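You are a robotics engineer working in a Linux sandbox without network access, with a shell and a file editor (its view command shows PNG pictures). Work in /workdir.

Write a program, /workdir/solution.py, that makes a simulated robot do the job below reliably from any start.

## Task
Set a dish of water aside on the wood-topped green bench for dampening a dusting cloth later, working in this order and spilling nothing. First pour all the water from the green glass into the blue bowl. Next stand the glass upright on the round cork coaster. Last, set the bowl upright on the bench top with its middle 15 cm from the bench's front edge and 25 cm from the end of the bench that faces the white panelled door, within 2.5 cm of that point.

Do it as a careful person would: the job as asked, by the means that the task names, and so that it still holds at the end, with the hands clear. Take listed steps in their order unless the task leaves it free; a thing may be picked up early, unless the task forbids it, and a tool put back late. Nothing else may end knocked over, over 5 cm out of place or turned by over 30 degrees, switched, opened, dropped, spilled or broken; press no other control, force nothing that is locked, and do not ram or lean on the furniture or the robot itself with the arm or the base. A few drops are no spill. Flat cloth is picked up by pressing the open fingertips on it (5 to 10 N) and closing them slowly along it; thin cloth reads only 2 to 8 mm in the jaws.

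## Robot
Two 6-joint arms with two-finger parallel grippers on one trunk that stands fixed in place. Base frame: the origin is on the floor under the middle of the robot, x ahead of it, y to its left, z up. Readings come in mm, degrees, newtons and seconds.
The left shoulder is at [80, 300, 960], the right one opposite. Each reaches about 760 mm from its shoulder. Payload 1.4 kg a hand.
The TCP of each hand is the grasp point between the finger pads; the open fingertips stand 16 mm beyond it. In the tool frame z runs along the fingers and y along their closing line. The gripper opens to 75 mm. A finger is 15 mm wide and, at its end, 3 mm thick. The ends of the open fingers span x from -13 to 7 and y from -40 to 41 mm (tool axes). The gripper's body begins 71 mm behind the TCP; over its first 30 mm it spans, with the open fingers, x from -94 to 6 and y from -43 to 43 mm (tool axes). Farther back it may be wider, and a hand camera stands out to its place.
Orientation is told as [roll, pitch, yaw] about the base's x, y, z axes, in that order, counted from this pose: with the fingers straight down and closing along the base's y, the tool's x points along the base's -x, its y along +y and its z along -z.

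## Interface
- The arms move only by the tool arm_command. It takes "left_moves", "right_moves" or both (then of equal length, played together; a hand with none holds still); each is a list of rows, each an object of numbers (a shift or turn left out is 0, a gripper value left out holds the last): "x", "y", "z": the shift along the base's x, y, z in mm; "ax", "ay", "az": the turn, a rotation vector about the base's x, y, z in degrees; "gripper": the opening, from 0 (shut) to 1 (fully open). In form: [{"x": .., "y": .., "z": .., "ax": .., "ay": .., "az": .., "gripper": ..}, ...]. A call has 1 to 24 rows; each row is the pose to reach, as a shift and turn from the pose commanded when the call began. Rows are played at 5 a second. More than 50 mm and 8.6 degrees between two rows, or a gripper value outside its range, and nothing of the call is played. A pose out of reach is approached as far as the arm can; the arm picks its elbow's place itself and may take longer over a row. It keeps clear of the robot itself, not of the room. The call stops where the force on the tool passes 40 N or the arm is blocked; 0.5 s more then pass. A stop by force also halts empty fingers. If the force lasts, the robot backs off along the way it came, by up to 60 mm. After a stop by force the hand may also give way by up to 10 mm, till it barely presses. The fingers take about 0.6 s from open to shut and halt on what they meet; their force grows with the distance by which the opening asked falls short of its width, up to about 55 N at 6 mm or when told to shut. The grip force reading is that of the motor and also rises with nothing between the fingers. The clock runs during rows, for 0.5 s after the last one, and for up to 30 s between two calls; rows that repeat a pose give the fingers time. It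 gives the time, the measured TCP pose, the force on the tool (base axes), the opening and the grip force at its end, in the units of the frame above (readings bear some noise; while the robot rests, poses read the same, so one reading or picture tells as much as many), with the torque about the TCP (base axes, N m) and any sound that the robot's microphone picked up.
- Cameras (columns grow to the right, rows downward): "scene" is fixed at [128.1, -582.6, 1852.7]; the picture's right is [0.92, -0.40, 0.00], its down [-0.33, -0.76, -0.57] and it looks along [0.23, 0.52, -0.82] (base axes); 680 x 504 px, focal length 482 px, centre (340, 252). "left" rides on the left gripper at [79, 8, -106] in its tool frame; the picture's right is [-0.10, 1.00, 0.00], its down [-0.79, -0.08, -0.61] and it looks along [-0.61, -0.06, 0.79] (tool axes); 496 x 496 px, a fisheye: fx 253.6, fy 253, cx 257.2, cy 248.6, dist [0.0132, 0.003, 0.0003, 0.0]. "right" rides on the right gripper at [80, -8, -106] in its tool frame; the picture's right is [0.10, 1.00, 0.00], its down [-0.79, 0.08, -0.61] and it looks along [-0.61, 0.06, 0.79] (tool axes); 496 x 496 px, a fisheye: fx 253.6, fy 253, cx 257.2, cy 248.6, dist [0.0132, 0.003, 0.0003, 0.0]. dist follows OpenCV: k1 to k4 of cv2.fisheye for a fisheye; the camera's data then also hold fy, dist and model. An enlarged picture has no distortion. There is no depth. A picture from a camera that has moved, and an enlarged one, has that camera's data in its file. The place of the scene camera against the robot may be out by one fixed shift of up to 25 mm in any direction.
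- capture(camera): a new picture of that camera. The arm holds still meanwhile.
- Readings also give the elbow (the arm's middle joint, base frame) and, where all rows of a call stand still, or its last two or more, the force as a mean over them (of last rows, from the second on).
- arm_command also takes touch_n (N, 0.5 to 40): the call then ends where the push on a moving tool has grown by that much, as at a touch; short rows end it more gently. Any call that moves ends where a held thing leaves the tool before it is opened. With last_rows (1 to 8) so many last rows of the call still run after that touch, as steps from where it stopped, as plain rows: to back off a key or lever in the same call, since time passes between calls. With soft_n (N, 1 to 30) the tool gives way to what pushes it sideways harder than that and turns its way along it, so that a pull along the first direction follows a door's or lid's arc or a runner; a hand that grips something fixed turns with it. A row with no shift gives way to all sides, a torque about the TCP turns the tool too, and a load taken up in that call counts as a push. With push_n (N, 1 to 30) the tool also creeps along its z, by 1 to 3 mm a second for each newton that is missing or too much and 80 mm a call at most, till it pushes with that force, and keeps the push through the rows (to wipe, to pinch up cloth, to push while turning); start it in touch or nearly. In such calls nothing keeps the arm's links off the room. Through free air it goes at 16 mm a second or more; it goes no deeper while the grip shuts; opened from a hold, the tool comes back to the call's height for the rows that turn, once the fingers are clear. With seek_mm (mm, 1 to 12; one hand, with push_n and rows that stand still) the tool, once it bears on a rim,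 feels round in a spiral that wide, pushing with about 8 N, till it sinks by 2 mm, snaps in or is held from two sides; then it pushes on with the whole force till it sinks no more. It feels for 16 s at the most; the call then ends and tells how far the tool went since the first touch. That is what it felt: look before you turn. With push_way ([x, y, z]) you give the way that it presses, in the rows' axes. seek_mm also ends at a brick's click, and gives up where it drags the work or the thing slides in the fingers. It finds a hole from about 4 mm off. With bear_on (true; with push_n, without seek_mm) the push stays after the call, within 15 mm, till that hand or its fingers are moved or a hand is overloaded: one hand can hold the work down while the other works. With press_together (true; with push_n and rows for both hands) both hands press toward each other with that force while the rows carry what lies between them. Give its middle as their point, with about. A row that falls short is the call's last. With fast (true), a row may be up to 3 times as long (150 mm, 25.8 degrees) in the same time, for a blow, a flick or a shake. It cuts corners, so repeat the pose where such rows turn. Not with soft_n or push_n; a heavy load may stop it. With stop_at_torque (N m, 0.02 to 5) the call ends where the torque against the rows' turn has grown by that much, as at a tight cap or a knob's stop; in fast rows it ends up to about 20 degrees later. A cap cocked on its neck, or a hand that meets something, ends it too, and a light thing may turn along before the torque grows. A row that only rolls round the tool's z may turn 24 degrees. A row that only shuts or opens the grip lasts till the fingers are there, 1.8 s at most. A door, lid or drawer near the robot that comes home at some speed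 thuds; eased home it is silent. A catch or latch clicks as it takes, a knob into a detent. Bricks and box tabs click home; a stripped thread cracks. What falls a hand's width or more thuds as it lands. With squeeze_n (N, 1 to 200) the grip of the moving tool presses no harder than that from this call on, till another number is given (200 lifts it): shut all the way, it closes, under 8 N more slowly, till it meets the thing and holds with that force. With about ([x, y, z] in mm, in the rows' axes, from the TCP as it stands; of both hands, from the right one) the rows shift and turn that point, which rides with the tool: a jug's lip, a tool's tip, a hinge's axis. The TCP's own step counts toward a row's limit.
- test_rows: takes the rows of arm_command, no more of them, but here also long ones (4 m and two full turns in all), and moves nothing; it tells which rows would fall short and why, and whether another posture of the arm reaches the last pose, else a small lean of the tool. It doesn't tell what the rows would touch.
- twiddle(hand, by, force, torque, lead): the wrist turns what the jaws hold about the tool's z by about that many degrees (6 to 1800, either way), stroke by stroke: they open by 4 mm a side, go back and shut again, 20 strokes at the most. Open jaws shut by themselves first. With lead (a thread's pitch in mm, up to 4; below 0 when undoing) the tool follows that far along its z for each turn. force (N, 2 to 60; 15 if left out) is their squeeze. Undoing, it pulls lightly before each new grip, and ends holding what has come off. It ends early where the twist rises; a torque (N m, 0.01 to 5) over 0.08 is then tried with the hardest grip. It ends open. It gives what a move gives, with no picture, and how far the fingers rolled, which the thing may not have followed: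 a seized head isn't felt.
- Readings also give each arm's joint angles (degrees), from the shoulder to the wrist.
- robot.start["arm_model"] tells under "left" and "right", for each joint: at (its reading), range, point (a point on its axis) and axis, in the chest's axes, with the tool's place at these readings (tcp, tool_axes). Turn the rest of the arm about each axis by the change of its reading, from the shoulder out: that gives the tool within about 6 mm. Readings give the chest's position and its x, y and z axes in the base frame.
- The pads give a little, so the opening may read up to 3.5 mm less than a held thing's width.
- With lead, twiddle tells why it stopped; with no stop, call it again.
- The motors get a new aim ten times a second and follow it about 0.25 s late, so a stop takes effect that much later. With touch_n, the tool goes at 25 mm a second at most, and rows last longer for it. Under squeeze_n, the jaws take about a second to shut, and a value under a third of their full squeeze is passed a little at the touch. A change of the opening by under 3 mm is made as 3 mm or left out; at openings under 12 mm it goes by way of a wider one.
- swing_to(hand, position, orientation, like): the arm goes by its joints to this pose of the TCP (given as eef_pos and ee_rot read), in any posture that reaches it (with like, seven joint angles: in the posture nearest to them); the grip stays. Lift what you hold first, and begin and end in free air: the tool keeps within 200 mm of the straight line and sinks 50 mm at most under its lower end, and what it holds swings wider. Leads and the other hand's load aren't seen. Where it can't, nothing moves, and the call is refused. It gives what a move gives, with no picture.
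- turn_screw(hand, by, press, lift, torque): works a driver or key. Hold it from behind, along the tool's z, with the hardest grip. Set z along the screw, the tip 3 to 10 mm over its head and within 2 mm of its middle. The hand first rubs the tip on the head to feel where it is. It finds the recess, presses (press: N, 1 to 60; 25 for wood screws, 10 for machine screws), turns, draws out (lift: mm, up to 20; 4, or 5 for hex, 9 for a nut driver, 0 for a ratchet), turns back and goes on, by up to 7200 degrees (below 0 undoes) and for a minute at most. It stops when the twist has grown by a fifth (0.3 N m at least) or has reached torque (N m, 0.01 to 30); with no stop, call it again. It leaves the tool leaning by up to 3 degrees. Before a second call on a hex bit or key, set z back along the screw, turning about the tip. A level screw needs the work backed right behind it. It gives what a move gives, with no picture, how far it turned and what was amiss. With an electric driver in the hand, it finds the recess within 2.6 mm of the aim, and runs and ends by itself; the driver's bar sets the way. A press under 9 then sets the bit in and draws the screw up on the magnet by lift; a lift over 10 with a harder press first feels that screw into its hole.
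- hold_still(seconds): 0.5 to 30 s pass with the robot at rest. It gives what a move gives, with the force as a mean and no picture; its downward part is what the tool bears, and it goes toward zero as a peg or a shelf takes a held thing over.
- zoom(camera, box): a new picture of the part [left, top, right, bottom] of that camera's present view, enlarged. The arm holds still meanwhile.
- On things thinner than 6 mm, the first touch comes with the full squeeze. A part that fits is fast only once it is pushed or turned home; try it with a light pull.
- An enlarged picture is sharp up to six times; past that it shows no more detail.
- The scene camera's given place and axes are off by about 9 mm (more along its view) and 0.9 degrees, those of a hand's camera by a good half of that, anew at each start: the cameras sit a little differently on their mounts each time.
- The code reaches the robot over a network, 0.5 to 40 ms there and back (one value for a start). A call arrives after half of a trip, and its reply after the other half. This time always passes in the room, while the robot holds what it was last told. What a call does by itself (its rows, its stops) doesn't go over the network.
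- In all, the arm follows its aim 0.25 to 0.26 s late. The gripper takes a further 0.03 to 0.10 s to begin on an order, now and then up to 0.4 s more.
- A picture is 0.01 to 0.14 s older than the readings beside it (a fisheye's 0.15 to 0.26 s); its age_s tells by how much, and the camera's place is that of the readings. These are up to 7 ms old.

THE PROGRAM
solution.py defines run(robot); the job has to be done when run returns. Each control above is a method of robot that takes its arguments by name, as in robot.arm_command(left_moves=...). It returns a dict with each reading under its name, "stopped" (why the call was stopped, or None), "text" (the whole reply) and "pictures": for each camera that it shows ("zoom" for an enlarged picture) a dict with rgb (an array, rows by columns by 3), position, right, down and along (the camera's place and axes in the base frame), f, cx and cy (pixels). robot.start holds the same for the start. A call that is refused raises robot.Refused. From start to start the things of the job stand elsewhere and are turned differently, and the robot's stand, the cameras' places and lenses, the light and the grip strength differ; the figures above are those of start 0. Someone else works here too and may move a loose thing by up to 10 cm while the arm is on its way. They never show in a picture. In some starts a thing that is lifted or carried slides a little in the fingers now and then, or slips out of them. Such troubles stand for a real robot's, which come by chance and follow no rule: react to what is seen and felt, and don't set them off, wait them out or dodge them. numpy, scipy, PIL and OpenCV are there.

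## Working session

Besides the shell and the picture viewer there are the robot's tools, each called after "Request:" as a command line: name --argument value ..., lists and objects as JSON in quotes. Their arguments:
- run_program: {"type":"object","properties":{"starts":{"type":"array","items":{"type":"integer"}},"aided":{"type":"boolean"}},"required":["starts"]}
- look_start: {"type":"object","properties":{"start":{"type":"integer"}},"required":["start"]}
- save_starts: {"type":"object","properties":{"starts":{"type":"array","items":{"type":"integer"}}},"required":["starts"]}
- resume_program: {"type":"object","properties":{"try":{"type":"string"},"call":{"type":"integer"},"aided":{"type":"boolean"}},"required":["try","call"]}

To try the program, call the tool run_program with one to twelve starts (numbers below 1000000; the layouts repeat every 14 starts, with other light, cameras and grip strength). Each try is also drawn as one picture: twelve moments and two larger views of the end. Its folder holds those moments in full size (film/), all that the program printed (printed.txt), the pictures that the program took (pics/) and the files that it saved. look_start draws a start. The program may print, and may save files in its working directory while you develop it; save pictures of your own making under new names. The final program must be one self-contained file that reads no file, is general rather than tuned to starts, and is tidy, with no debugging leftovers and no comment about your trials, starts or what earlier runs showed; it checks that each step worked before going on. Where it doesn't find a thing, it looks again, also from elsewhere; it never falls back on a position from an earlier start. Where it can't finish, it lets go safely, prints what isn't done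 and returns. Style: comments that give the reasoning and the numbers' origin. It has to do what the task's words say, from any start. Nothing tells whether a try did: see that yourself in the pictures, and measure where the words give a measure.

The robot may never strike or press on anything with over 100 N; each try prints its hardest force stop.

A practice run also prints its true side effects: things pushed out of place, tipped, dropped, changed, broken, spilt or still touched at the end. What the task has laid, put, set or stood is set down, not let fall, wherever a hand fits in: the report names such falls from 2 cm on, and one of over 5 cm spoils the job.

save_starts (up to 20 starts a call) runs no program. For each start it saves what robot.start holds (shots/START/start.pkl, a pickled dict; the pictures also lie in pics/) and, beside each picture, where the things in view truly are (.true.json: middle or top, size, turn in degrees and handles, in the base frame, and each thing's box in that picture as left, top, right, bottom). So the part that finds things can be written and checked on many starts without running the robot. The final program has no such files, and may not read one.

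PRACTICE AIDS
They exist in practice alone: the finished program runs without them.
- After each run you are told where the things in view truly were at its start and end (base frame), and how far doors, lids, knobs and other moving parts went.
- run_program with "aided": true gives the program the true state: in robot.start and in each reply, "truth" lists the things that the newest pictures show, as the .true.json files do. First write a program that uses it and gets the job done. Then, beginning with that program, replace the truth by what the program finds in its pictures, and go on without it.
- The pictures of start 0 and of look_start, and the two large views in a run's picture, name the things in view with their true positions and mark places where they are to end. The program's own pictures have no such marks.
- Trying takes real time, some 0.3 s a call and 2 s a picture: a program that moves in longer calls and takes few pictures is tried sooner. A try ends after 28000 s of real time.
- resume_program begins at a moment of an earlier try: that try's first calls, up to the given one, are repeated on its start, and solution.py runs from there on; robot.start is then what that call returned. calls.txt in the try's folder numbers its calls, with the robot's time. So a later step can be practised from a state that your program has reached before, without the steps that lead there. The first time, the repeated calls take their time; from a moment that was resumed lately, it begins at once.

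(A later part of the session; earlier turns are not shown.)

View /workdir/tmp/sheet0.png

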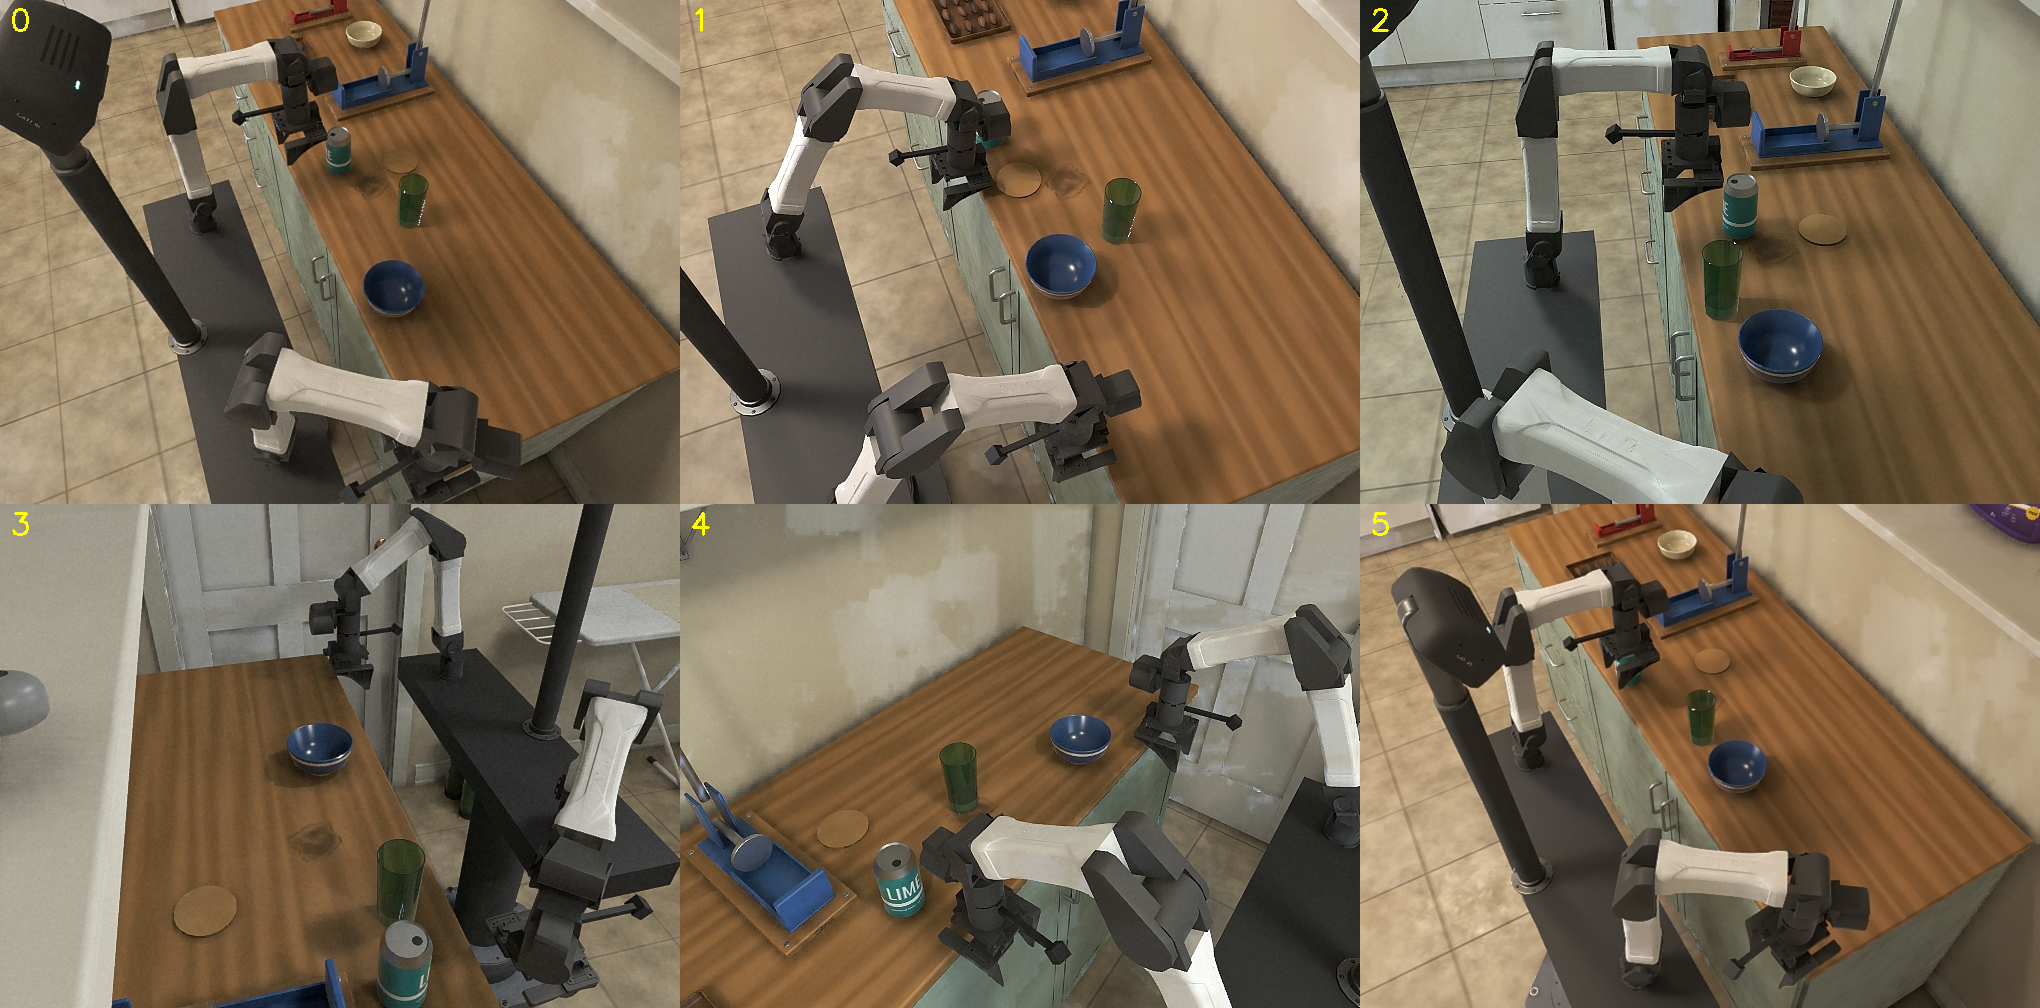

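View /workdir/tmp/sheet6.png

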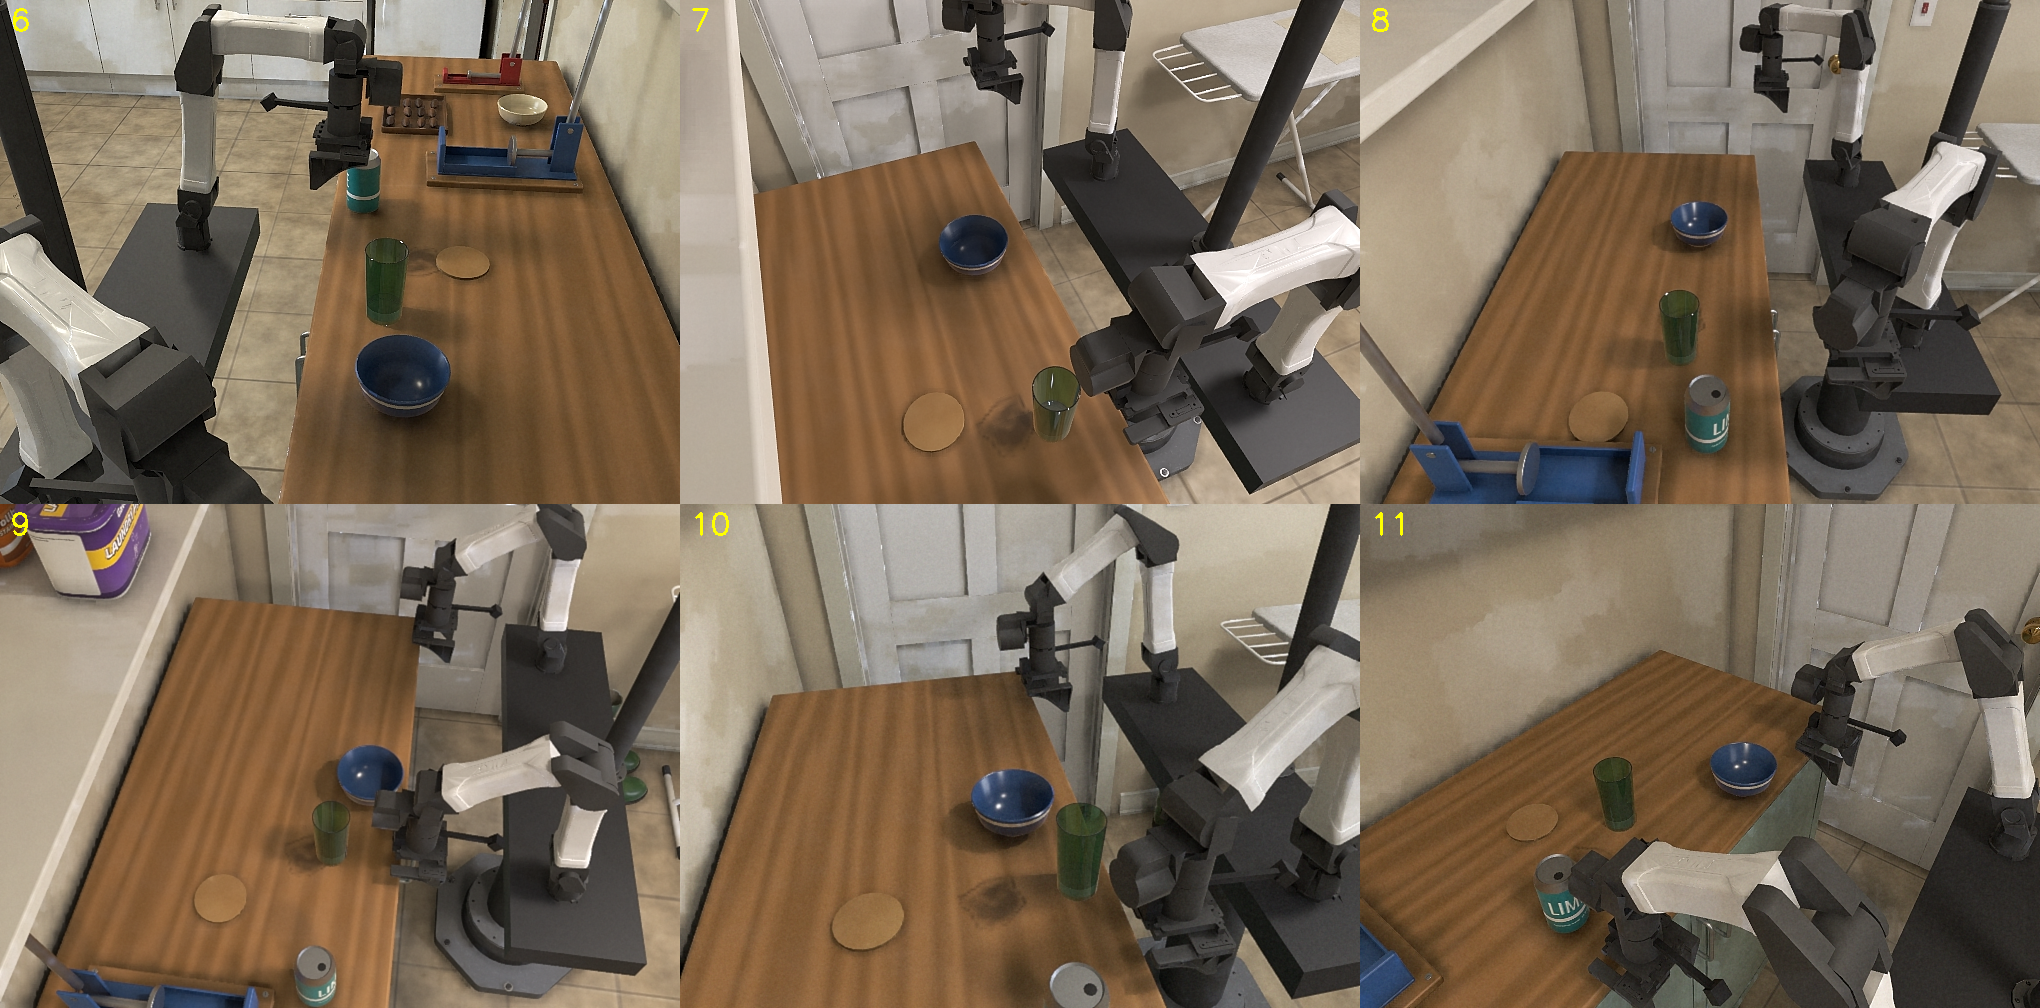

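```bash
cd /workdir; cat > tmp/s2.py <<'E'
import pickle,cv2,numpy as np,json
ims=[]
for i in [1,2,3,8]:
    s=pickle.load(open(f'shots/{i}/start.pkl','rb'))
    ims.append(np.vstack([s['pictures']['left']['rgb'],s['pictures']['right']['rgb']]))
cv2.imwrite('tmp/hands.png',np.hstack(ims)[...,::-1])
names={}
for i in range(20):
    for c in ('scene','left','right'):
        for t in json.load(open(f'shots/{i}/pics/000_{c}.true.json'))['things']:
            names.setdefault(t['name'],(i,{k:v for k,v in t.items() if k!='box'}))
for k,v in names.items():print(v)
for i in range(20):
    s=pickle.load(open(f'shots/{i}/start.pkl','rb'))
    p=s['pictures']['left'];q=s['pictures']['right']
    print(i,p['f'],p['fy'],p['cx'],p['cy'],p['dist'],q['f'],q['cx'],q['cy'],p['rgb'].shape,s['pictures']['scene']['rgb'].shape, s['pictures']['scene'].get('dist'))
E
python3 tmp/s2.py
```

```text
(0, {'name': 'water glass', 'centre': [541.0, 76.0, 965.0], 'size': [68.0, 66.0, 130.0], 'yaw': -130.0, 'tilt': 0, 'foot_top_z': [900.0, 1030.0]})
(0, {'name': 'stoneware bowl', 'centre': [403.0, -113.0, 931.0], 'size': [132.0, 126.0, 63.0], 'yaw': -110.0, 'tilt': 0, 'foot_top_z': [900.0, 963.0]})
(0, {'name': 'cork coaster', 'centre': [613.0, 265.0, 903.0], 'size': [96.0, 96.0, 6.0], 'yaw': 46.0, 'tilt': 0, 'foot_top_z': [900.0, 906.0]})
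(0, {'name': 'utility bench top', 'top': [617.0, 380.0, 900.0], 'size': [1700.0, 560.0], 'yaw': -90.0})
(0, {'name': 'empty can', 'centre': [450.0, 311.0, 961.0], 'size': [66.0, 66.0, 122.0], 'yaw': -110.0, 'tilt': 0, 'foot_top_z': [900.0, 1022.0]})
(1, {'name': 'utility bench nut cupboard door', 'centre': [489.0, 379.0, 475.0], 'handles': [[446.0, 131.0, 728.0]], 'moves': 'turns', 'axis': [0.0, 0.0, -1.0], 'pivot': [478.0, 657.0, 80.0], 'now': 0.0, 'shut_open': [0.0, 100.0]})
(1, {'name': 'utility bench cleaning cupboard door', 'centre': [489.0, -180.0, 475.0], 'handles': [[446.0, 69.0, 728.0]], 'moves': 'turns', 'axis': [0.0, 0.0, 1.0], 'pivot': [478.0, -458.0, 80.0], 'now': 0.0, 'shut_open': [0.0, 100.0]})
(3, {'name': 'pecan', 'centre': [481.0, 815.0, 913.0], 'size': [40.0, 21.0, 18.0], 'yaw': -99.0, 'tilt': 0, 'foot_top_z': [904.0, 922.0]})
(3, {'name': 'pecan tray', 'centre': [540.0, 870.0, 909.0], 'size': [200.0, 160.0, 18.0], 'yaw': -90.0, 'tilt': 0, 'foot_top_z': [900.0, 918.0]})
(8, {'name': 'closet door', 'centre': [349.0, -884.0, 999.0], 'handles': [[22.0, -954.0, 1020.0]], 'moves': 'turns', 'axis': [0.0, 0.0, 1.0], 'pivot': [742.0, -908.0, 1000.0], 'now': 0.0, 'shut_open': [0.0, 100.0]})
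0 253.6 253.0 257.2 248.6 [0.0132 0.003  0.0003 0.    ] 253.6 257.2 248.6 (496, 496, 3) (504, 680, 3) None
1 253.6 253.0 257.2 248.6 [0.0132 0.003  0.0003 0.    ] 253.6 257.2 248.6 (496, 496, 3) (504, 680, 3) None
2 253.6 253.0 257.2 248.6 [0.0132 0.003  0.0003 0.    ] 253.6 257.2 248.6 (496, 496, 3) (504, 680, 3) None
3 253.6 253.0 257.2 248.6 [0.0132 0.003  0.0003 0.    ] 253.6 257.2 248.6 (496, 496, 3) (504, 680, 3) None
4 253.6 253.0 257.2 248.6 [0.0132 0.003  0.0003 0.    ] 253.6 257.2 248.6 (496, 496, 3) (504, 680, 3) None
5 253.6 253.0 257.2 248.6 [0.0132 0.003  0.0003 0.    ] 253.6 257.2 248.6 (496, 496, 3) (504, 680, 3) None
6 253.6 253.0 257.2 248.6 [0.0132 0.003  0.0003 0.    ] 253.6 257.2 248.6 (496, 496, 3) (504, 680, 3) None
7 253.6 253.0 257.2 248.6 [0.0132 0.003  0.0003 0.    ] 253.6 257.2 248.6 (496, 496, 3) (504, 680, 3) None
8 253.6 253.0 257.2 248.6 [0.0132 0.003  0.0003 0.    ] 253.6 257.2 248.6 (496, 496, 3) (504, 680, 3) None
9 253.6 253.0 257.2 248.6 [0.0132 0.003  0.0003 0.    ] 253.6 257.2 248.6 (496, 496, 3) (504, 680, 3) None
10 253.6 253.0 257.2 248.6 [0.0132 0.003  0.0003 0.    ] 253.6 257.2 248.6 (496, 496, 3) (504, 680, 3) None
11 253.6 253.0 257.2 248.6 [0.0132 0.003  0.0003 0.    ] 253.6 257.2 248.6 (496, 496, 3) (504, 680, 3) None
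12 253.6 253.0 257.2 248.6 [0.0132 0.003  0.0003 0.    ] 253.6 257.2 248.6 (496, 496, 3) (504, 680, 3) None
13 253.6 253.0 257.2 248.6 [0.0132 0.003  0.0003 0.    ] 253.6 257.2 248.6 (496, 496, 3) (504, 680, 3) None
14 253.6 253.0 257.2 248.6 [0.0132 0.003  0.0003 0.    ] 253.6 257.2 248.6 (496, 496, 3) (504, 680, 3) None
15 253.6 253.0 257.2 248.6 [0.0132 0.003  0.0003 0.    ] 253.6 257.2 248.6 (496, 496, 3) (504, 680, 3) None
16 253.6 253.0 257.2 248.6 [0.0132 0.003  0.0003 0.    ] 253.6 257.2 248.6 (496, 496, 3) (504, 680, 3) None
17 253.6 253.0 257.2 248.6 [0.0132 0.003  0.0003 0.    ] 253.6 257.2 248.6 (496, 496, 3) (504, 680, 3) None
18 253.6 253.0 257.2 248.6 [0.0132 0.003  0.0003 0.    ] 253.6 257.2 248.6 (496, 496, 3) (504, 680, 3) None
19 253.6 253.0 257.2 248.6 [0.0132 0.003  0.0003 0.    ] 253.6 257.2 248.6 (496, 496, 3) (504, 680, 3) None
```

View /workdir/tmp/sheet12.png

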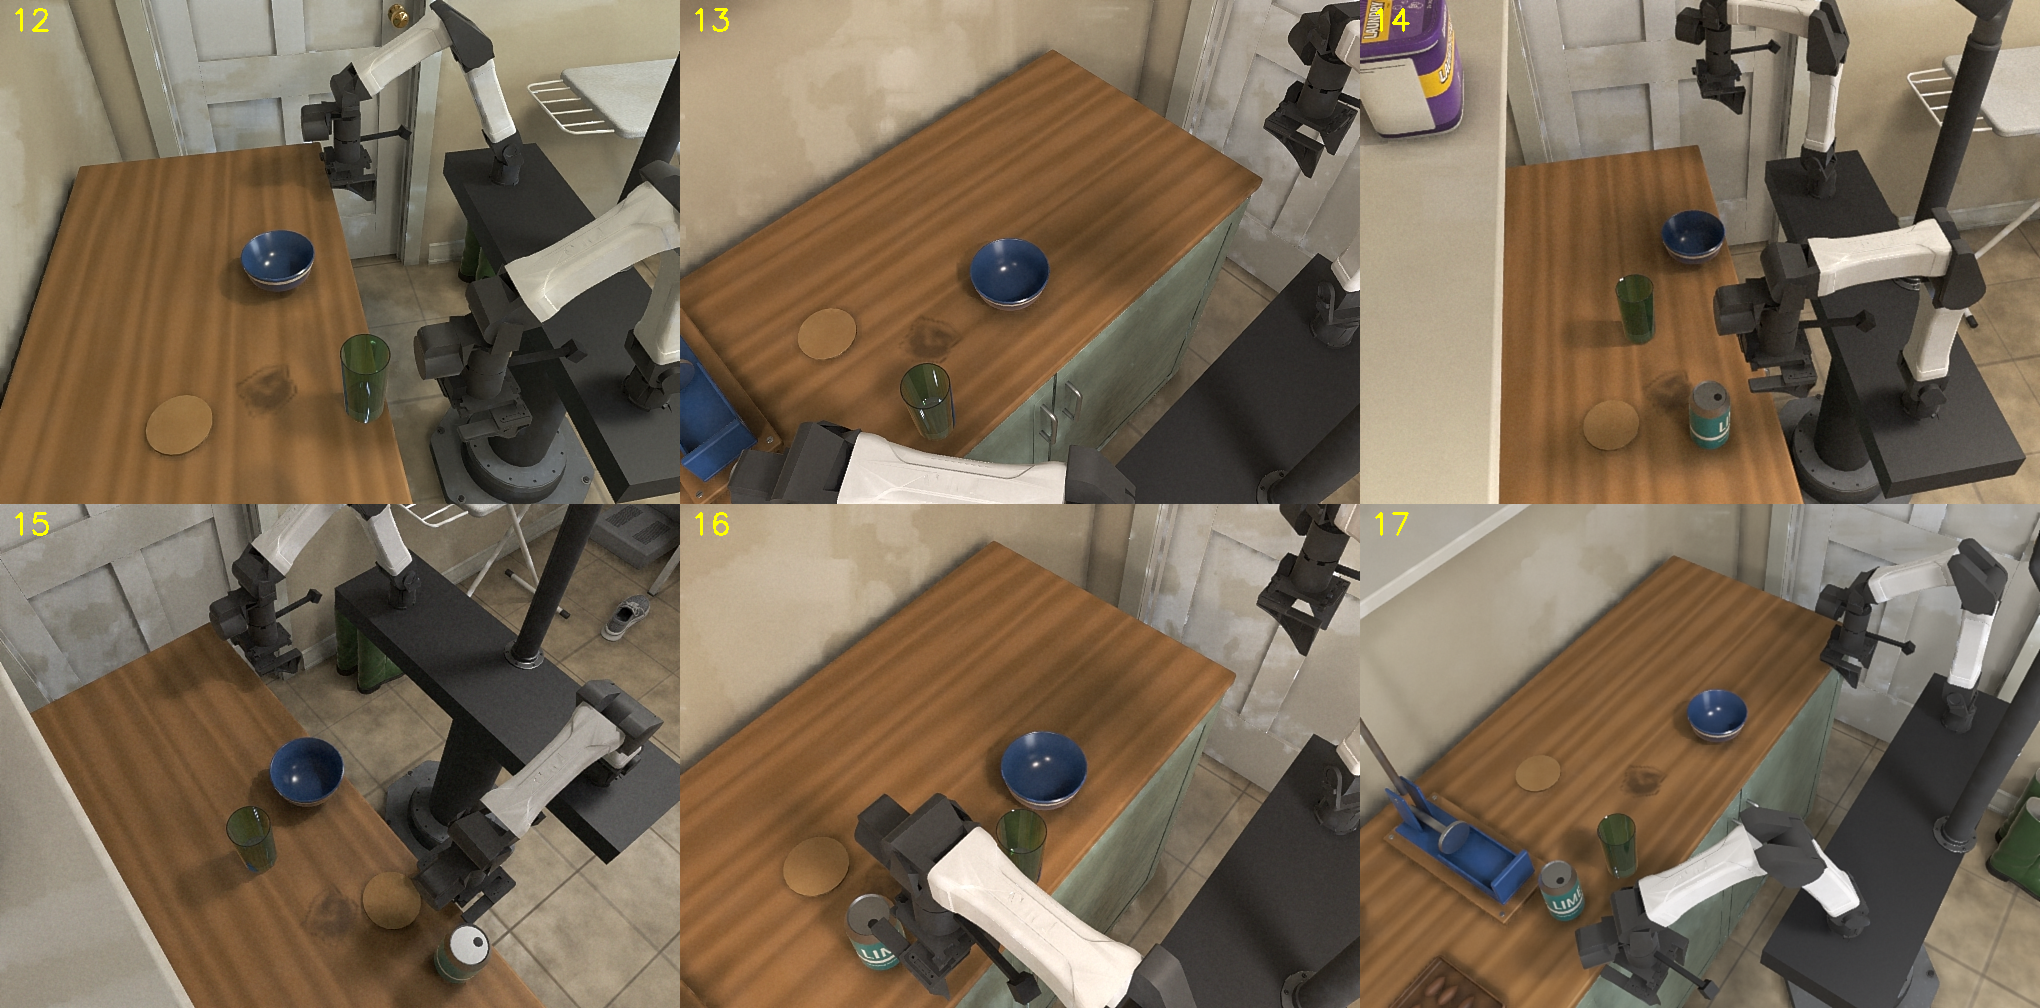

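View /workdir/tmp/hands.png

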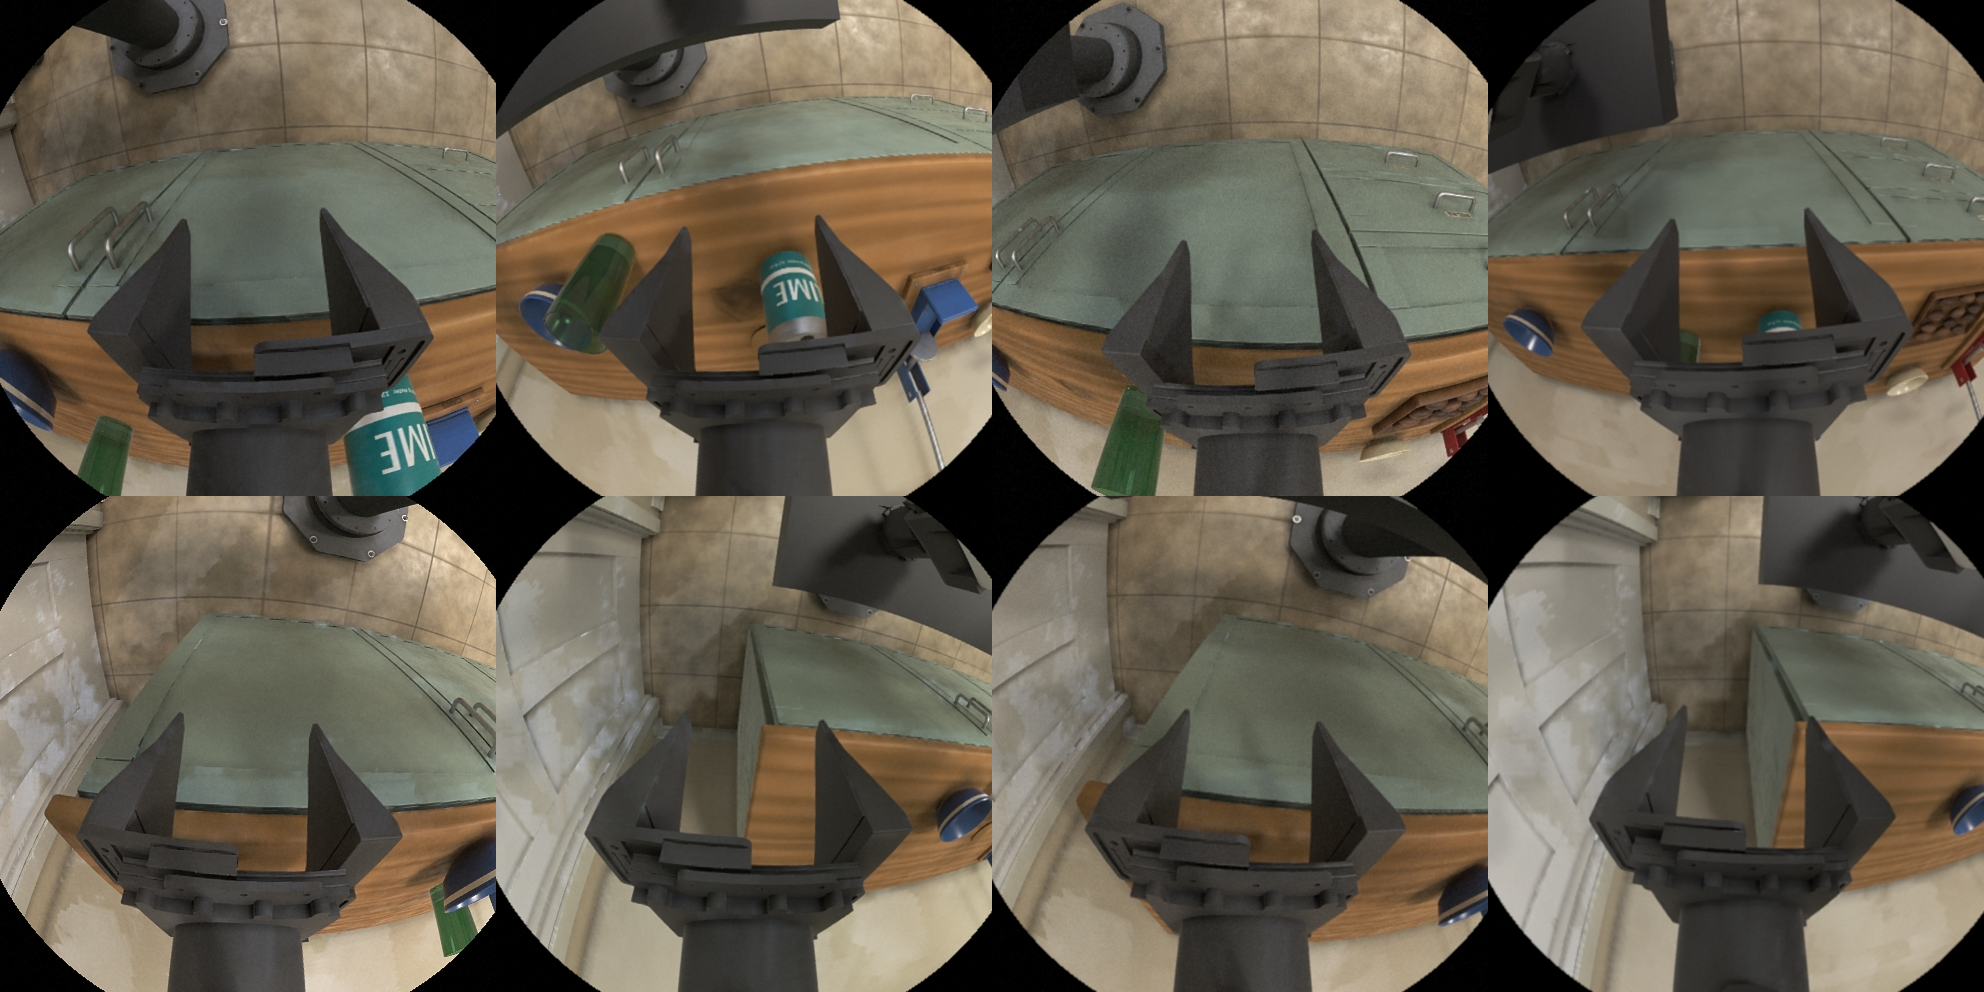

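Request:
look_start --start 4

```text
time_s: 0.0
left_eef_pos: [398.6, 301.1, 885.8]
left_ee_rot: [-0.3, -0.4, 0.0]
left_force: [-1.1, -0.1, 0.1]
left_torque: [-0.02, -0.02, -0.05]
left_gripper_width: 75.0
left_gripper_force: 0.0
left_joint angles: [-0.3, 26.7, 0.0, 93.1, 59.8, 89.7, -0.3]
left_elbow: [198.9, 301.0, 1195.9]
right_eef_pos: [397.9, -298.2, 884.6]
right_ee_rot: [0.3, -0.3, 0.3]
right_force: [-0.6, -0.1, 0.7]
right_torque: [0.02, 0.0, 0.01]
right_gripper_width: 75.0
right_gripper_force: 0.0
right_joint angles: [0.1, 26.7, 0.0, 93.3, 59.7, 89.7, -0.2]
right_elbow: [199.0, -300.0, 1196.1]
chest position: [0.1, -0.1, 960.0]
chest axes: [[1.0, 0.0, 0.0], [0.0, 1.0, 0.0], [0.0, 0.0, 1.0]]
pictures: runs/002_start4/pics/000_scene.png, runs/002_start4/pics/000_right.png, runs/002_start4/pics/000_left.png
```

View /workdir/runs/002_start4/pics/000_scene.png

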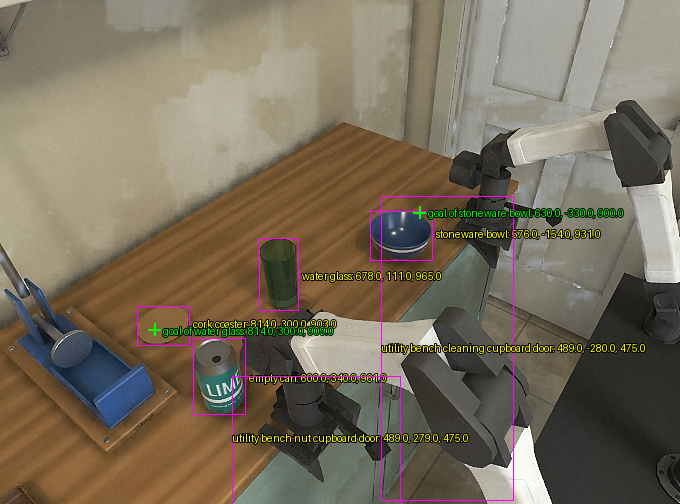

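```bash
cd /workdir; cat > tmp/s3.py <<'E'
import pickle,cv2,numpy as np,json
from scipy.spatial.transform import Rotation as Rot
np.set_printoptions(precision=3,suppress=True,linewidth=200)
R0=np.diag([-1.,1,-1])
for i in range(20):
    s=pickle.load(open(f'shots/{i}/start.pkl','rb'))
    for h in ('left','right'):
        R=Rot.from_euler('xyz',s[h+'_ee_rot'],degrees=True).as_matrix()@R0
        p=s['pictures'][h]
        print(i,h[0],(R.T@(p['position']-s[h+'_eef_pos'])).round(1),R.T@p['along'],R.T@p['right'],end=' | ')
    print()
E
python3 tmp/s3.py
```

```text
0 l [  80.6    8.2 -104.5] [-0.608 -0.059  0.792] [-0.098  0.995 -0.001] | 0 r [  80.    -9.  -106.7] [-0.609  0.059  0.791] [ 0.096  0.995 -0.   ] | 
1 l [  80.5    8.4 -104.3] [-0.609 -0.059  0.791] [-0.098  0.995 -0.001] | 1 r [  80.7   -8.3 -106.7] [-0.61   0.061  0.791] [ 0.098  0.995 -0.001] | 
2 l [  79.3    6.3 -105. ] [-0.608 -0.059  0.792] [-0.097  0.995 -0.001] | 2 r [  78.3   -8.3 -106.5] [-0.608  0.06   0.791] [ 0.097  0.995 -0.001] | 
3 l [  78.6    9.1 -104.7] [-0.609 -0.058  0.791] [-0.098  0.995 -0.002] | 3 r [  80.4   -7.1 -106.8] [-0.61   0.061  0.79 ] [ 0.098  0.995 -0.001] | 
4 l [  79.2    6.9 -104.9] [-0.608 -0.06   0.792] [-0.098  0.995  0.001] | 4 r [  78.3   -8.1 -106.5] [-0.608  0.059  0.792] [0.098 0.995 0.001] | 
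5 l [  80.7    7.1 -104.6] [-0.609 -0.061  0.79 ] [-0.098  0.995  0.001] | 5 r [  79.3   -8.9 -106.5] [-0.609  0.058  0.791] [0.097 0.995 0.001] | 
6 l [  80.3    8.3 -104.7] [-0.609 -0.06   0.791] [-0.098  0.995 -0.   ] | 6 r [  80.3   -8.3 -106.5] [-0.609  0.06   0.791] [ 0.097  0.995 -0.   ] | 
7 l [  80.1    6.8 -104.9] [-0.609 -0.061  0.791] [-0.098  0.995  0.001] | 7 r [  78.9   -8.7 -106.7] [-0.609  0.059  0.791] [0.097 0.995 0.   ] | 
8 l [  81.2    7.4 -104.5] [-0.609 -0.06   0.791] [-0.098  0.995  0.001] | 8 r [  79.6   -9.1 -106.6] [-0.609  0.06   0.791] [0.098 0.995 0.   ] | 
9 l [  78.8    8.6 -105.1] [-0.608 -0.059  0.792] [-0.098  0.995 -0.002] | 9 r [  79.9   -7.2 -106.7] [-0.609  0.061  0.791] [ 0.097  0.995 -0.001] | 
10 l [  78.6    9.1 -104.6] [-0.609 -0.059  0.791] [-0.099  0.995 -0.002] | 10 r [  80.2   -6.8 -106.8] [-0.608  0.061  0.792] [ 0.097  0.995 -0.002] | 
11 l [  78.8    7.5 -105. ] [-0.61  -0.059  0.791] [-0.097  0.995 -0.001] | 11 r [  79.4   -6.9 -106.3] [-0.609  0.059  0.791] [ 0.097  0.995 -0.   ] | 
12 l [  80.3    6.6 -104.7] [-0.609 -0.06   0.791] [-0.097  0.995 -0.   ] | 12 r [  78.6   -8.6 -106.7] [-0.609  0.059  0.791] [0.098 0.995 0.001] | 
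13 l [  79.     8.5 -104.8] [-0.609 -0.061  0.791] [-0.098  0.995  0.001] | 13 r [  80.1   -6.8 -106.7] [-0.609  0.058  0.791] [0.096 0.995 0.   ] | 
14 l [  79.3    7.1 -105.4] [-0.61  -0.061  0.79 ] [-0.098  0.995  0.001] | 14 r [  78.5   -8.  -106.4] [-0.611  0.059  0.79 ] [0.099 0.995 0.002] | 
15 l [  79.     8.8 -105.2] [-0.608 -0.06   0.792] [-0.097  0.995  0.001] | 15 r [  80.3   -7.3 -106.6] [-0.609  0.06   0.791] [0.099 0.995 0.001] | 
16 l [  78.4    6.9 -104.8] [-0.608 -0.061  0.791] [-0.099  0.995  0.001] | 16 r [  79.3   -7.5 -106.1] [-0.609  0.059  0.791] [ 0.095  0.995 -0.001] | 
17 l [  78.5    7.1 -104.6] [-0.61  -0.061  0.79 ] [-0.097  0.995  0.002] | 17 r [  78.6   -7.2 -106.6] [-0.61   0.058  0.79 ] [0.097 0.995 0.001] | 
18 l [  78.6    7.2 -105.4] [-0.609 -0.058  0.791] [-0.095  0.995  0.   ] | 18 r [  79.2   -7.2 -106.8] [-0.61  0.06  0.79] [0.098 0.995 0.   ] | 
19 l [  80.4    8.5 -104.5] [-0.611 -0.058  0.789] [-0.097  0.995 -0.002] | 19 r [  80.7   -8.3 -106.8] [-0.61   0.061  0.79 ] [ 0.098  0.995 -0.001] | 
```

```bash
mkdir -p /workdir/dev; cd /workdir/dev; cat > base.py <<'E'
import math, pickle, time
import cv2
import numpy as np
from scipy.spatial.transform import Rotation as Rot
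np.set_printoptions(precision=1,suppress=True,linewidth=200)
R0=np.diag([-1.,1,-1])
UP=np.array([0,0,1.])
def unit(v):
    v=np.asarray(v,float); return v/np.linalg.norm(v)
def rot(v): return Rot.from_rotvec(np.radians(np.asarray(v,float))).as_matrix()
def rotvec(R): return np.degrees(Rot.from_matrix(R).as_rotvec())
def tool(yaw,pitch,roll=0):
    "pitch below the horizontal"
    return rot([0,0,yaw])@rot([0,pitch-90,0])@R0@rot([0,0,roll])
def pose_of(r,h):
    return np.array(r[h+'_eef_pos'],float),Rot.from_euler('xyz',r[h+'_ee_rot'],degrees=True).as_matrix()@R0
def project(c,P):
    P=np.asarray(P,float); d=P-c['position']
    x,y,z=d@c['right'],d@c['down'],d@c['along']
    if c.get('model')=='fisheye':
        r=np.hypot(x,y)+1e-12; th=np.arctan2(r,z); k=c['dist']
        td=th*(1+k[0]*th**2+k[1]*th**4+k[2]*th**6)
        return np.stack([c['cx']+c['f']*td*x/r,c['cy']+c['fy']*td*y/r],-1)
    return np.stack([c['cx']+c['f']*x/z,c['cy']+c['f']*y/z],-1)
def rays(c,uv):
    uv=np.asarray(uv,float)
    x=(uv[...,0]-c['cx'])/c['f']; y=(uv[...,1]-c['cy'])/c.get('fy',c['f'])
    if c.get('model')=='fisheye':
        td=np.hypot(x,y)+1e-12; th=td.copy(); k=c['dist']
        for _ in range(6): th=td/(1+k[0]*th**2+k[1]*th**4+k[2]*th**6)
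        v=np.stack([np.sin(th)*x/td,np.sin(th)*y/td,np.cos(th)],-1)
    else:
        v=np.stack([x,y,np.ones_like(x)],-1); v/=np.linalg.norm(v,axis=-1,keepdims=True)
    return v@np.array([c['right'],c['down'],c['along']])
class X:
    def __init__(s,robot):
        s.robot=robot; s.r=robot.start; s.log=[('start',{},robot.start)]
    def call(s,name,**kw):
        r=getattr(s.robot,name)(**kw); s.log.append((name,kw,r))
        if 'left_eef_pos' in r: s.r=r
        return r
    def save(s): pickle.dump(s.log,open('log.pkl','wb'))
    def go(s,h,p,R,step=30,turn=6,grip=None,hold=0,say=True,**kw):
        p0,Ra=pose_of(s.r,h); p=np.asarray(p,float)
        d=p-p0; w=rotvec(R@Ra.T)
        n=max(1,int(math.ceil(max(np.linalg.norm(d)/step,np.linalg.norm(w)/turn))))
        k=0
        while k<n:
            m=min(24-hold,n-k); rows=[]
            for i in list(range(1,m+1))+[m]*(hold if k+m==n else 0):
                row=dict(zip(('x','y','z','ax','ay','az'),map(float,np.r_[d*i/n,w*i/n])))
                if grip is not None: row['gripper']=grip
                rows.append(row)
            r=s.call('arm_command',**{h+'_moves':rows},**kw); k+=m
            if r['stopped']: print('STOP',r['stopped']); break
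        p1,R1=pose_of(s.r,h)
        if say: print(h,'t',r['time_s'],'to',p,'err',p1-p,rotvec(R1@R.T),'F',r[h+'_force'],'q',r[h+'_joint angles'],'w',r[h+'_gripper_width'],list(r.get('pictures',{})))
        return r
    def zoom_at(s,P,half):
        c=s.robot.start['pictures']['scene'] if 'scene' in s.robot.start.get('pictures',{}) else s.scene
        u,v=project(c,P); k=half*c['f']/np.linalg.norm(np.array(P)-c['position'])
        return s.call('zoom',camera='scene',box=[int(max(0,u-k)),int(max(0,v-k)),int(min(680,u+k)),int(min(504,v+k))])
    def truth(s,name,r=None):
        for n,kw,r in s.log[::-1]:
            t=r.get('truth')
            if t:
                t=t['things'] if isinstance(t,dict) else t
                for x in t:
                    if x['name']==name: return x
E
cat > e1.py <<'E'
def run(robot):
    x=X(robot)
    print(str(robot.start['truth'])[:600])
    try:
        for n in ('water glass','stoneware bowl','cork coaster','empty can'):
            r=x.zoom_at(x.truth(n)['centre'],100)
        print(r['text'],r.keys(),{k:(v if k!='rgb' else v.shape) for k,v in r['pictures']['zoom'].items()})
        p,R=pose_of(x.r,'left')
        r=x.go('left',[300,300,1150],R)
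        print(r['text'])
        r=x.go('left',[450,150,1200],tool(-20,10))
        x.go('left',[450,150,1200],tool(-20,10))
        x.zoom_at([350,180,1200],220)
        x.go('left',[450,150,1200],tool(-20,10,-90))
        x.zoom_at([350,180,1200],220)
        x.go('left',[450,150,1200],tool(-20,10,0))
        x.go('left',[450,150,1200],tool(-20,10,90))
        x.zoom_at([350,180,1200],220)
        x.go('left',[450,150,1200],tool(-20,10,0))
        x.call('capture',camera='left')
        x.go('right',[237,-462,1200],tool(0,90))
        x.go('right',[300,-150,1200],tool(85,40))
        x.call('capture',camera='right')
        x.go('right',[340,-50,1160],tool(85,25))
        x.call('capture',camera='right')
        x.call('capture',camera='scene')
    finally:
        x.save()
E
cat base.py e1.py > ../solution.py
```

```text
(no output)
```

Request:
run_program --starts '[0]' --aided true

```text
start 0: the program ran to its end; ended at 23 s after 21 calls; force stops 0; side effects: none; picture: runs/003_start0/film.png
truly, at the start (base frame, mm): water glass middle [541.0, 76.0, 965.0], turned -130.0 degrees; stoneware bowl middle [403.0, -113.0, 931.0], turned -110.0 degrees; cork coaster middle [613.0, 265.0, 903.0], turned 46.0 degrees; utility bench top top [617.0, 380.0, 900.0], turned -90.0 degrees; empty can middle [450.0, 311.0, 961.0], turned -110.0 degrees
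truly, at the end (base frame, mm): water glass middle [541.0, 76.0, 965.0], turned -130.0 degrees; stoneware bowl middle [403.0, -113.0, 931.0], turned -110.0 degrees; cork coaster middle [613.0, 265.0, 903.0], turned 46.0 degrees; utility bench top top [617.0, 380.0, 900.0], turned -90.0 degrees; empty can middle [450.0, 311.0, 961.0], turned -110.0 degrees
6]), 'along': array([ 0.2,  0.5, -0.8]), 'f': 3281.5, 'cx': 496.6, 'cy': 960.3, 'age_s': 0.015, 'rgb': (504, 680, 3)}
left t 1.1 to [ 300.  300. 1150.] err [   5.6   -2.3 -117.1] [-0.   0.  -0.1] F [0.1, 0.4, 0.6] q [0.3, 4.9, 0.0, 87.4, 87.7, 89.6, -0.3] w 75.0 []
time_s: 1.1
left_eef_pos: [305.6, 297.7, 1032.9]
left_ee_rot: [-0.4, 0.0, -0.6]
left_force: [0.1, 0.4, 0.6]
left_torque: [-0.01, 0.0, 0.01]
left_gripper_width: 75.0
left_gripper_force: 0.1
left_joint angles: [0.3, 4.9, 0.0, 87.4, 87.7, 89.6, -0.3]
left_elbow: [102.1, 299.8, 1222.9]
left hand out of reach, approached as far as the arm can: row 1 (row 1: joint 4 at its end (1 is at the shoulder); short by 29.0 mm and 0.0 degrees)
right_eef_pos: [237.6, -462.2, 1034.3]
right_ee_rot: [-0.3, -0.3, -0.2]
right_force: [-0.3, -0.2, -0.2]
right_torque: [-0.02, 0.01, 0.02]
right_gripper_width: 75.0
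right_gripper_force: 0.1
right_joint angles: [-36.2, 1.4, 0.0, 90.8, 87.5, 90.1, -36.0]
right_elbow: [81.0, -315.0, 1224.1]
left joints allow a turn about the tool's z of: [120.0, -120.0]
chest position: [0.1, -0.1, 960.0]
chest axes: [[1.0, 0.0, 0.0], [0.0, 1.0, 0.0], [0.0, 0.0, 1.0]]
left t 4.4 to [ 450.  150. 1200.] err [-0.7  0.2  1.3] [-0.4  0.2  0. ] F [-1.6, 0.9, -0.4] q [21.6, -16.1, 0.0, 103.1, 13.1, 91.6, 0.7] w 75.0 []
left t 5.2 to [ 450.  150. 1200.] err [-0.7  0.3  1.1] [ 0.1 -0.1 -0.1] F [1.9, 0.8, 2.6] q [21.7, -16.2, 0.0, 103.2, 13.0, 91.6, 0.1] w 75.0 []
left t 9.0 to [ 450.  150. 1200.] err [ 3.2 -1.3 -4.5] [0.7 0.3 0. ] F [2.7, -1.4, 2.8] q [12.0, -18.3, 0.0, 115.4, 3.6, 82.3, 87.9] w 75.0 []
left t 12.7 to [ 450.  150. 1200.] err [-3.8  1.9  1.7] [-0.7  0.1 -0.3] F [-1.4, 0.7, -4.1] q [21.2, -16.9, 0.0, 103.7, 13.1, 90.7, 0.9] w 75.0 []
left t 16.4 to [ 450.  150. 1200.] err [ 2.8 -0.9 -1.1] [0.1 0.3 0. ] F [2.7, -0.8, 2.8] q [31.3, -17.9, 0.0, 114.6, 3.7, 101.1, -88.0] w 75.0 []
left t 20.2 to [ 450.  150. 1200.] err [-1.5 -0.6 -0.3] [ 0.7 -0.1  0.4] F [-3.9, 0.6, -5.1] q [22.3, -16.2, 0.0, 103.4, 12.9, 92.8, -0.2] w 75.0 []
right t 21.0 to [ 237. -462. 1200.] err [   0.5   -0.1 -165.6] [-0.3 -0.2 -0.2] F [-1.0, -0.3, -1.5] q [-36.2, 1.4, 0.0, 90.8, 87.5, 90.1, -36.0] w 75.0 []
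right t 21.7 to [ 300. -150. 1200.] err [ -61.4 -310.6 -165.1] [-36.7  39.7 -78.8] F [0.1, -1.5, -0.1] q [-35.9, 1.2, 0.0, 90.7, 87.6, 89.7, -36.4] w 75.0 []
right t 22.5 to [ 340.  -50. 1160.] err [ -99.2 -399.6 -122.2] [-46.2  49.6 -73.2] F [1.6, -0.8, -0.9] q [-34.6, -0.5, 0.0, 91.5, 87.7, 87.8, -37.0] w 75.0 []
```

```bash
cd /workdir; ls runs/003_start0 runs/003_start0/*/; head -c 1500 runs/003_start0/printed.txt; cat runs/003_start0/calls.txt | head -30 | cut -c1-200
```

```text
runs/003_start0:
calls.txt
film
film.png
log.pkl
pics
printed.txt
solution.py

runs/003_start0/film/:
00_0s.png
01_0s.png
02_5s.png
03_5s.png
04_13s.png
05_13s.png
06_20s.png
07_20s.png
08_23s.png
09_23s.png
10_23s.png
11_23s.png

runs/003_start0/pics/:
000_left.json
000_left.png
000_right.json
000_right.png
000_scene.json
000_scene.png
001_zoom.json
001_zoom.png
002_zoom.json
002_zoom.png
003_zoom.json
003_zoom.png
004_zoom.json
004_zoom.png
009_zoom.json
009_zoom.png
011_zoom.json
011_zoom.png
015_zoom.json
015_zoom.png
018_left.json
018_left.png
021_right.json
021_right.png
023_right.json
023_right.png
024_scene.json
024_scene.png
[{'name': 'water glass', 'centre': [541.0, 76.0, 965.0], 'size': [68.0, 66.0, 130.0], 'yaw': -130.0, 'tilt': 0, 'foot_top_z': [900.0, 1030.0]}, {'name': 'stoneware bowl', 'centre': [403.0, -113.0, 931.0], 'size': [132.0, 126.0, 63.0], 'yaw': -110.0, 'tilt': 0, 'foot_top_z': [900.0, 963.0]}, {'name': 'cork coaster', 'centre': [613.0, 265.0, 903.0], 'size': [96.0, 96.0, 6.0], 'yaw': 46.0, 'tilt': 0, 'foot_top_z': [900.0, 906.0]}, {'name': 'utility bench top', 'top': [617.0, 380.0, 900.0], 'size': [1700.0, 560.0], 'yaw': -90.0}, {'name': 'empty can', 'centre': [450.0, 311.0, 961.0], 'size': [66.0
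6.81 times; it has an f, cx and cy of its own dict_keys(['stopped', 'text', '6.81 times; it has an f, cx and cy of its own', 'truth', 'pictures']) {'position': array([ 128.1, -582.6, 1852.7]), 'right': array([ 0.9, -0.4,  0. ]), 'down': array([-0.3, -0.8, -0.6]), 'along': array([ 0.2,  0.5, -0.8]), 'f': 3281.5, 'cx': 496.6, 'cy': 960.3, 'age_s': 0.015, 'rgb': (504, 680, 3)}
left t 1.1 to [ 300.  300. 1150.] err [   5.6   -2.3 -117.1] [-0.   0.  -0.1] F [0.1, 0.4, 0.6] q [0.3, 4.9, 0.0, 87.4, 87.7, 89.6, -0.3] w 75.0 []
time_s: 1.1
left_eef_pos: [305.6, 297.7, 1032.9]
left_ee_rot: [-0.4, 0.0, -0.6]
left_force: [0.1, 0.4, 0.6]
left_torque: [-0.01, 0.0, 0.01]
left_gripper_width: 75.0
left_gripper_force: 0.1
left_joint angles: [0.3, 4.9, 0.0, 87.4, 87.7, 89.6, -0.3]
left_elbow: [102.1, 299.8, 1222.9]
left hand out of reach, approached as far as the arm can: row 1 (row 1: joint 4 at its end 1 0.1 s zoom
2 0.2 s zoom
3 0.2 s zoom
4 0.3 s zoom
5 1.1 s arm_command
6 4.4 s arm_command
7 5.2 s arm_command
8 5.2 s zoom
9 9.0 s arm_command
10 9.0 s zoom
11 12.7 s arm_command
12 16.4 s arm_command
13 16.4 s zoom
14 20.2 s arm_command
15 20.2 s capture
16 21.0 s arm_command
17 21.7 s arm_command
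18 21.8 s capture
19 22.5 s arm_command
20 22.6 s capture
21 22.6 s capture
```

```bash
cd /workdir; cat > dev/tile.py <<'E'
import sys,cv2,numpy as np
def tile(ims,cols,out,h=None):
    ims=[cv2.imread(i) if isinstance(i,str) else i for i in ims]
    if h: ims=[cv2.resize(i,(int(i.shape[1]*h/i.shape[0]),h),interpolation=cv2.INTER_AREA if i.shape[0]>h else cv2.INTER_CUBIC) for i in ims]
    H=max(i.shape[0] for i in ims);W=max(i.shape[1] for i in ims)
    rows=(len(ims)+cols-1)//cols
    o=np.zeros((rows*H,cols*W,3),np.uint8)
    for k,i in enumerate(ims): o[k//cols*H:k//cols*H+i.shape[0],k%cols*W:k%cols*W+i.shape[1]]=i
    cv2.imwrite(out,o)
if __name__=='__main__':
    tile(sys.argv[3:],int(sys.argv[2]),sys.argv[1])
E
P=runs/003_start0/pics; python3 dev/tile.py tmp/a.png 3 $P/001_zoom.png $P/002_zoom.png $P/003_zoom.png $P/009_zoom.png $P/011_zoom.png $P/015_zoom.png
```

```text
(no output)
```

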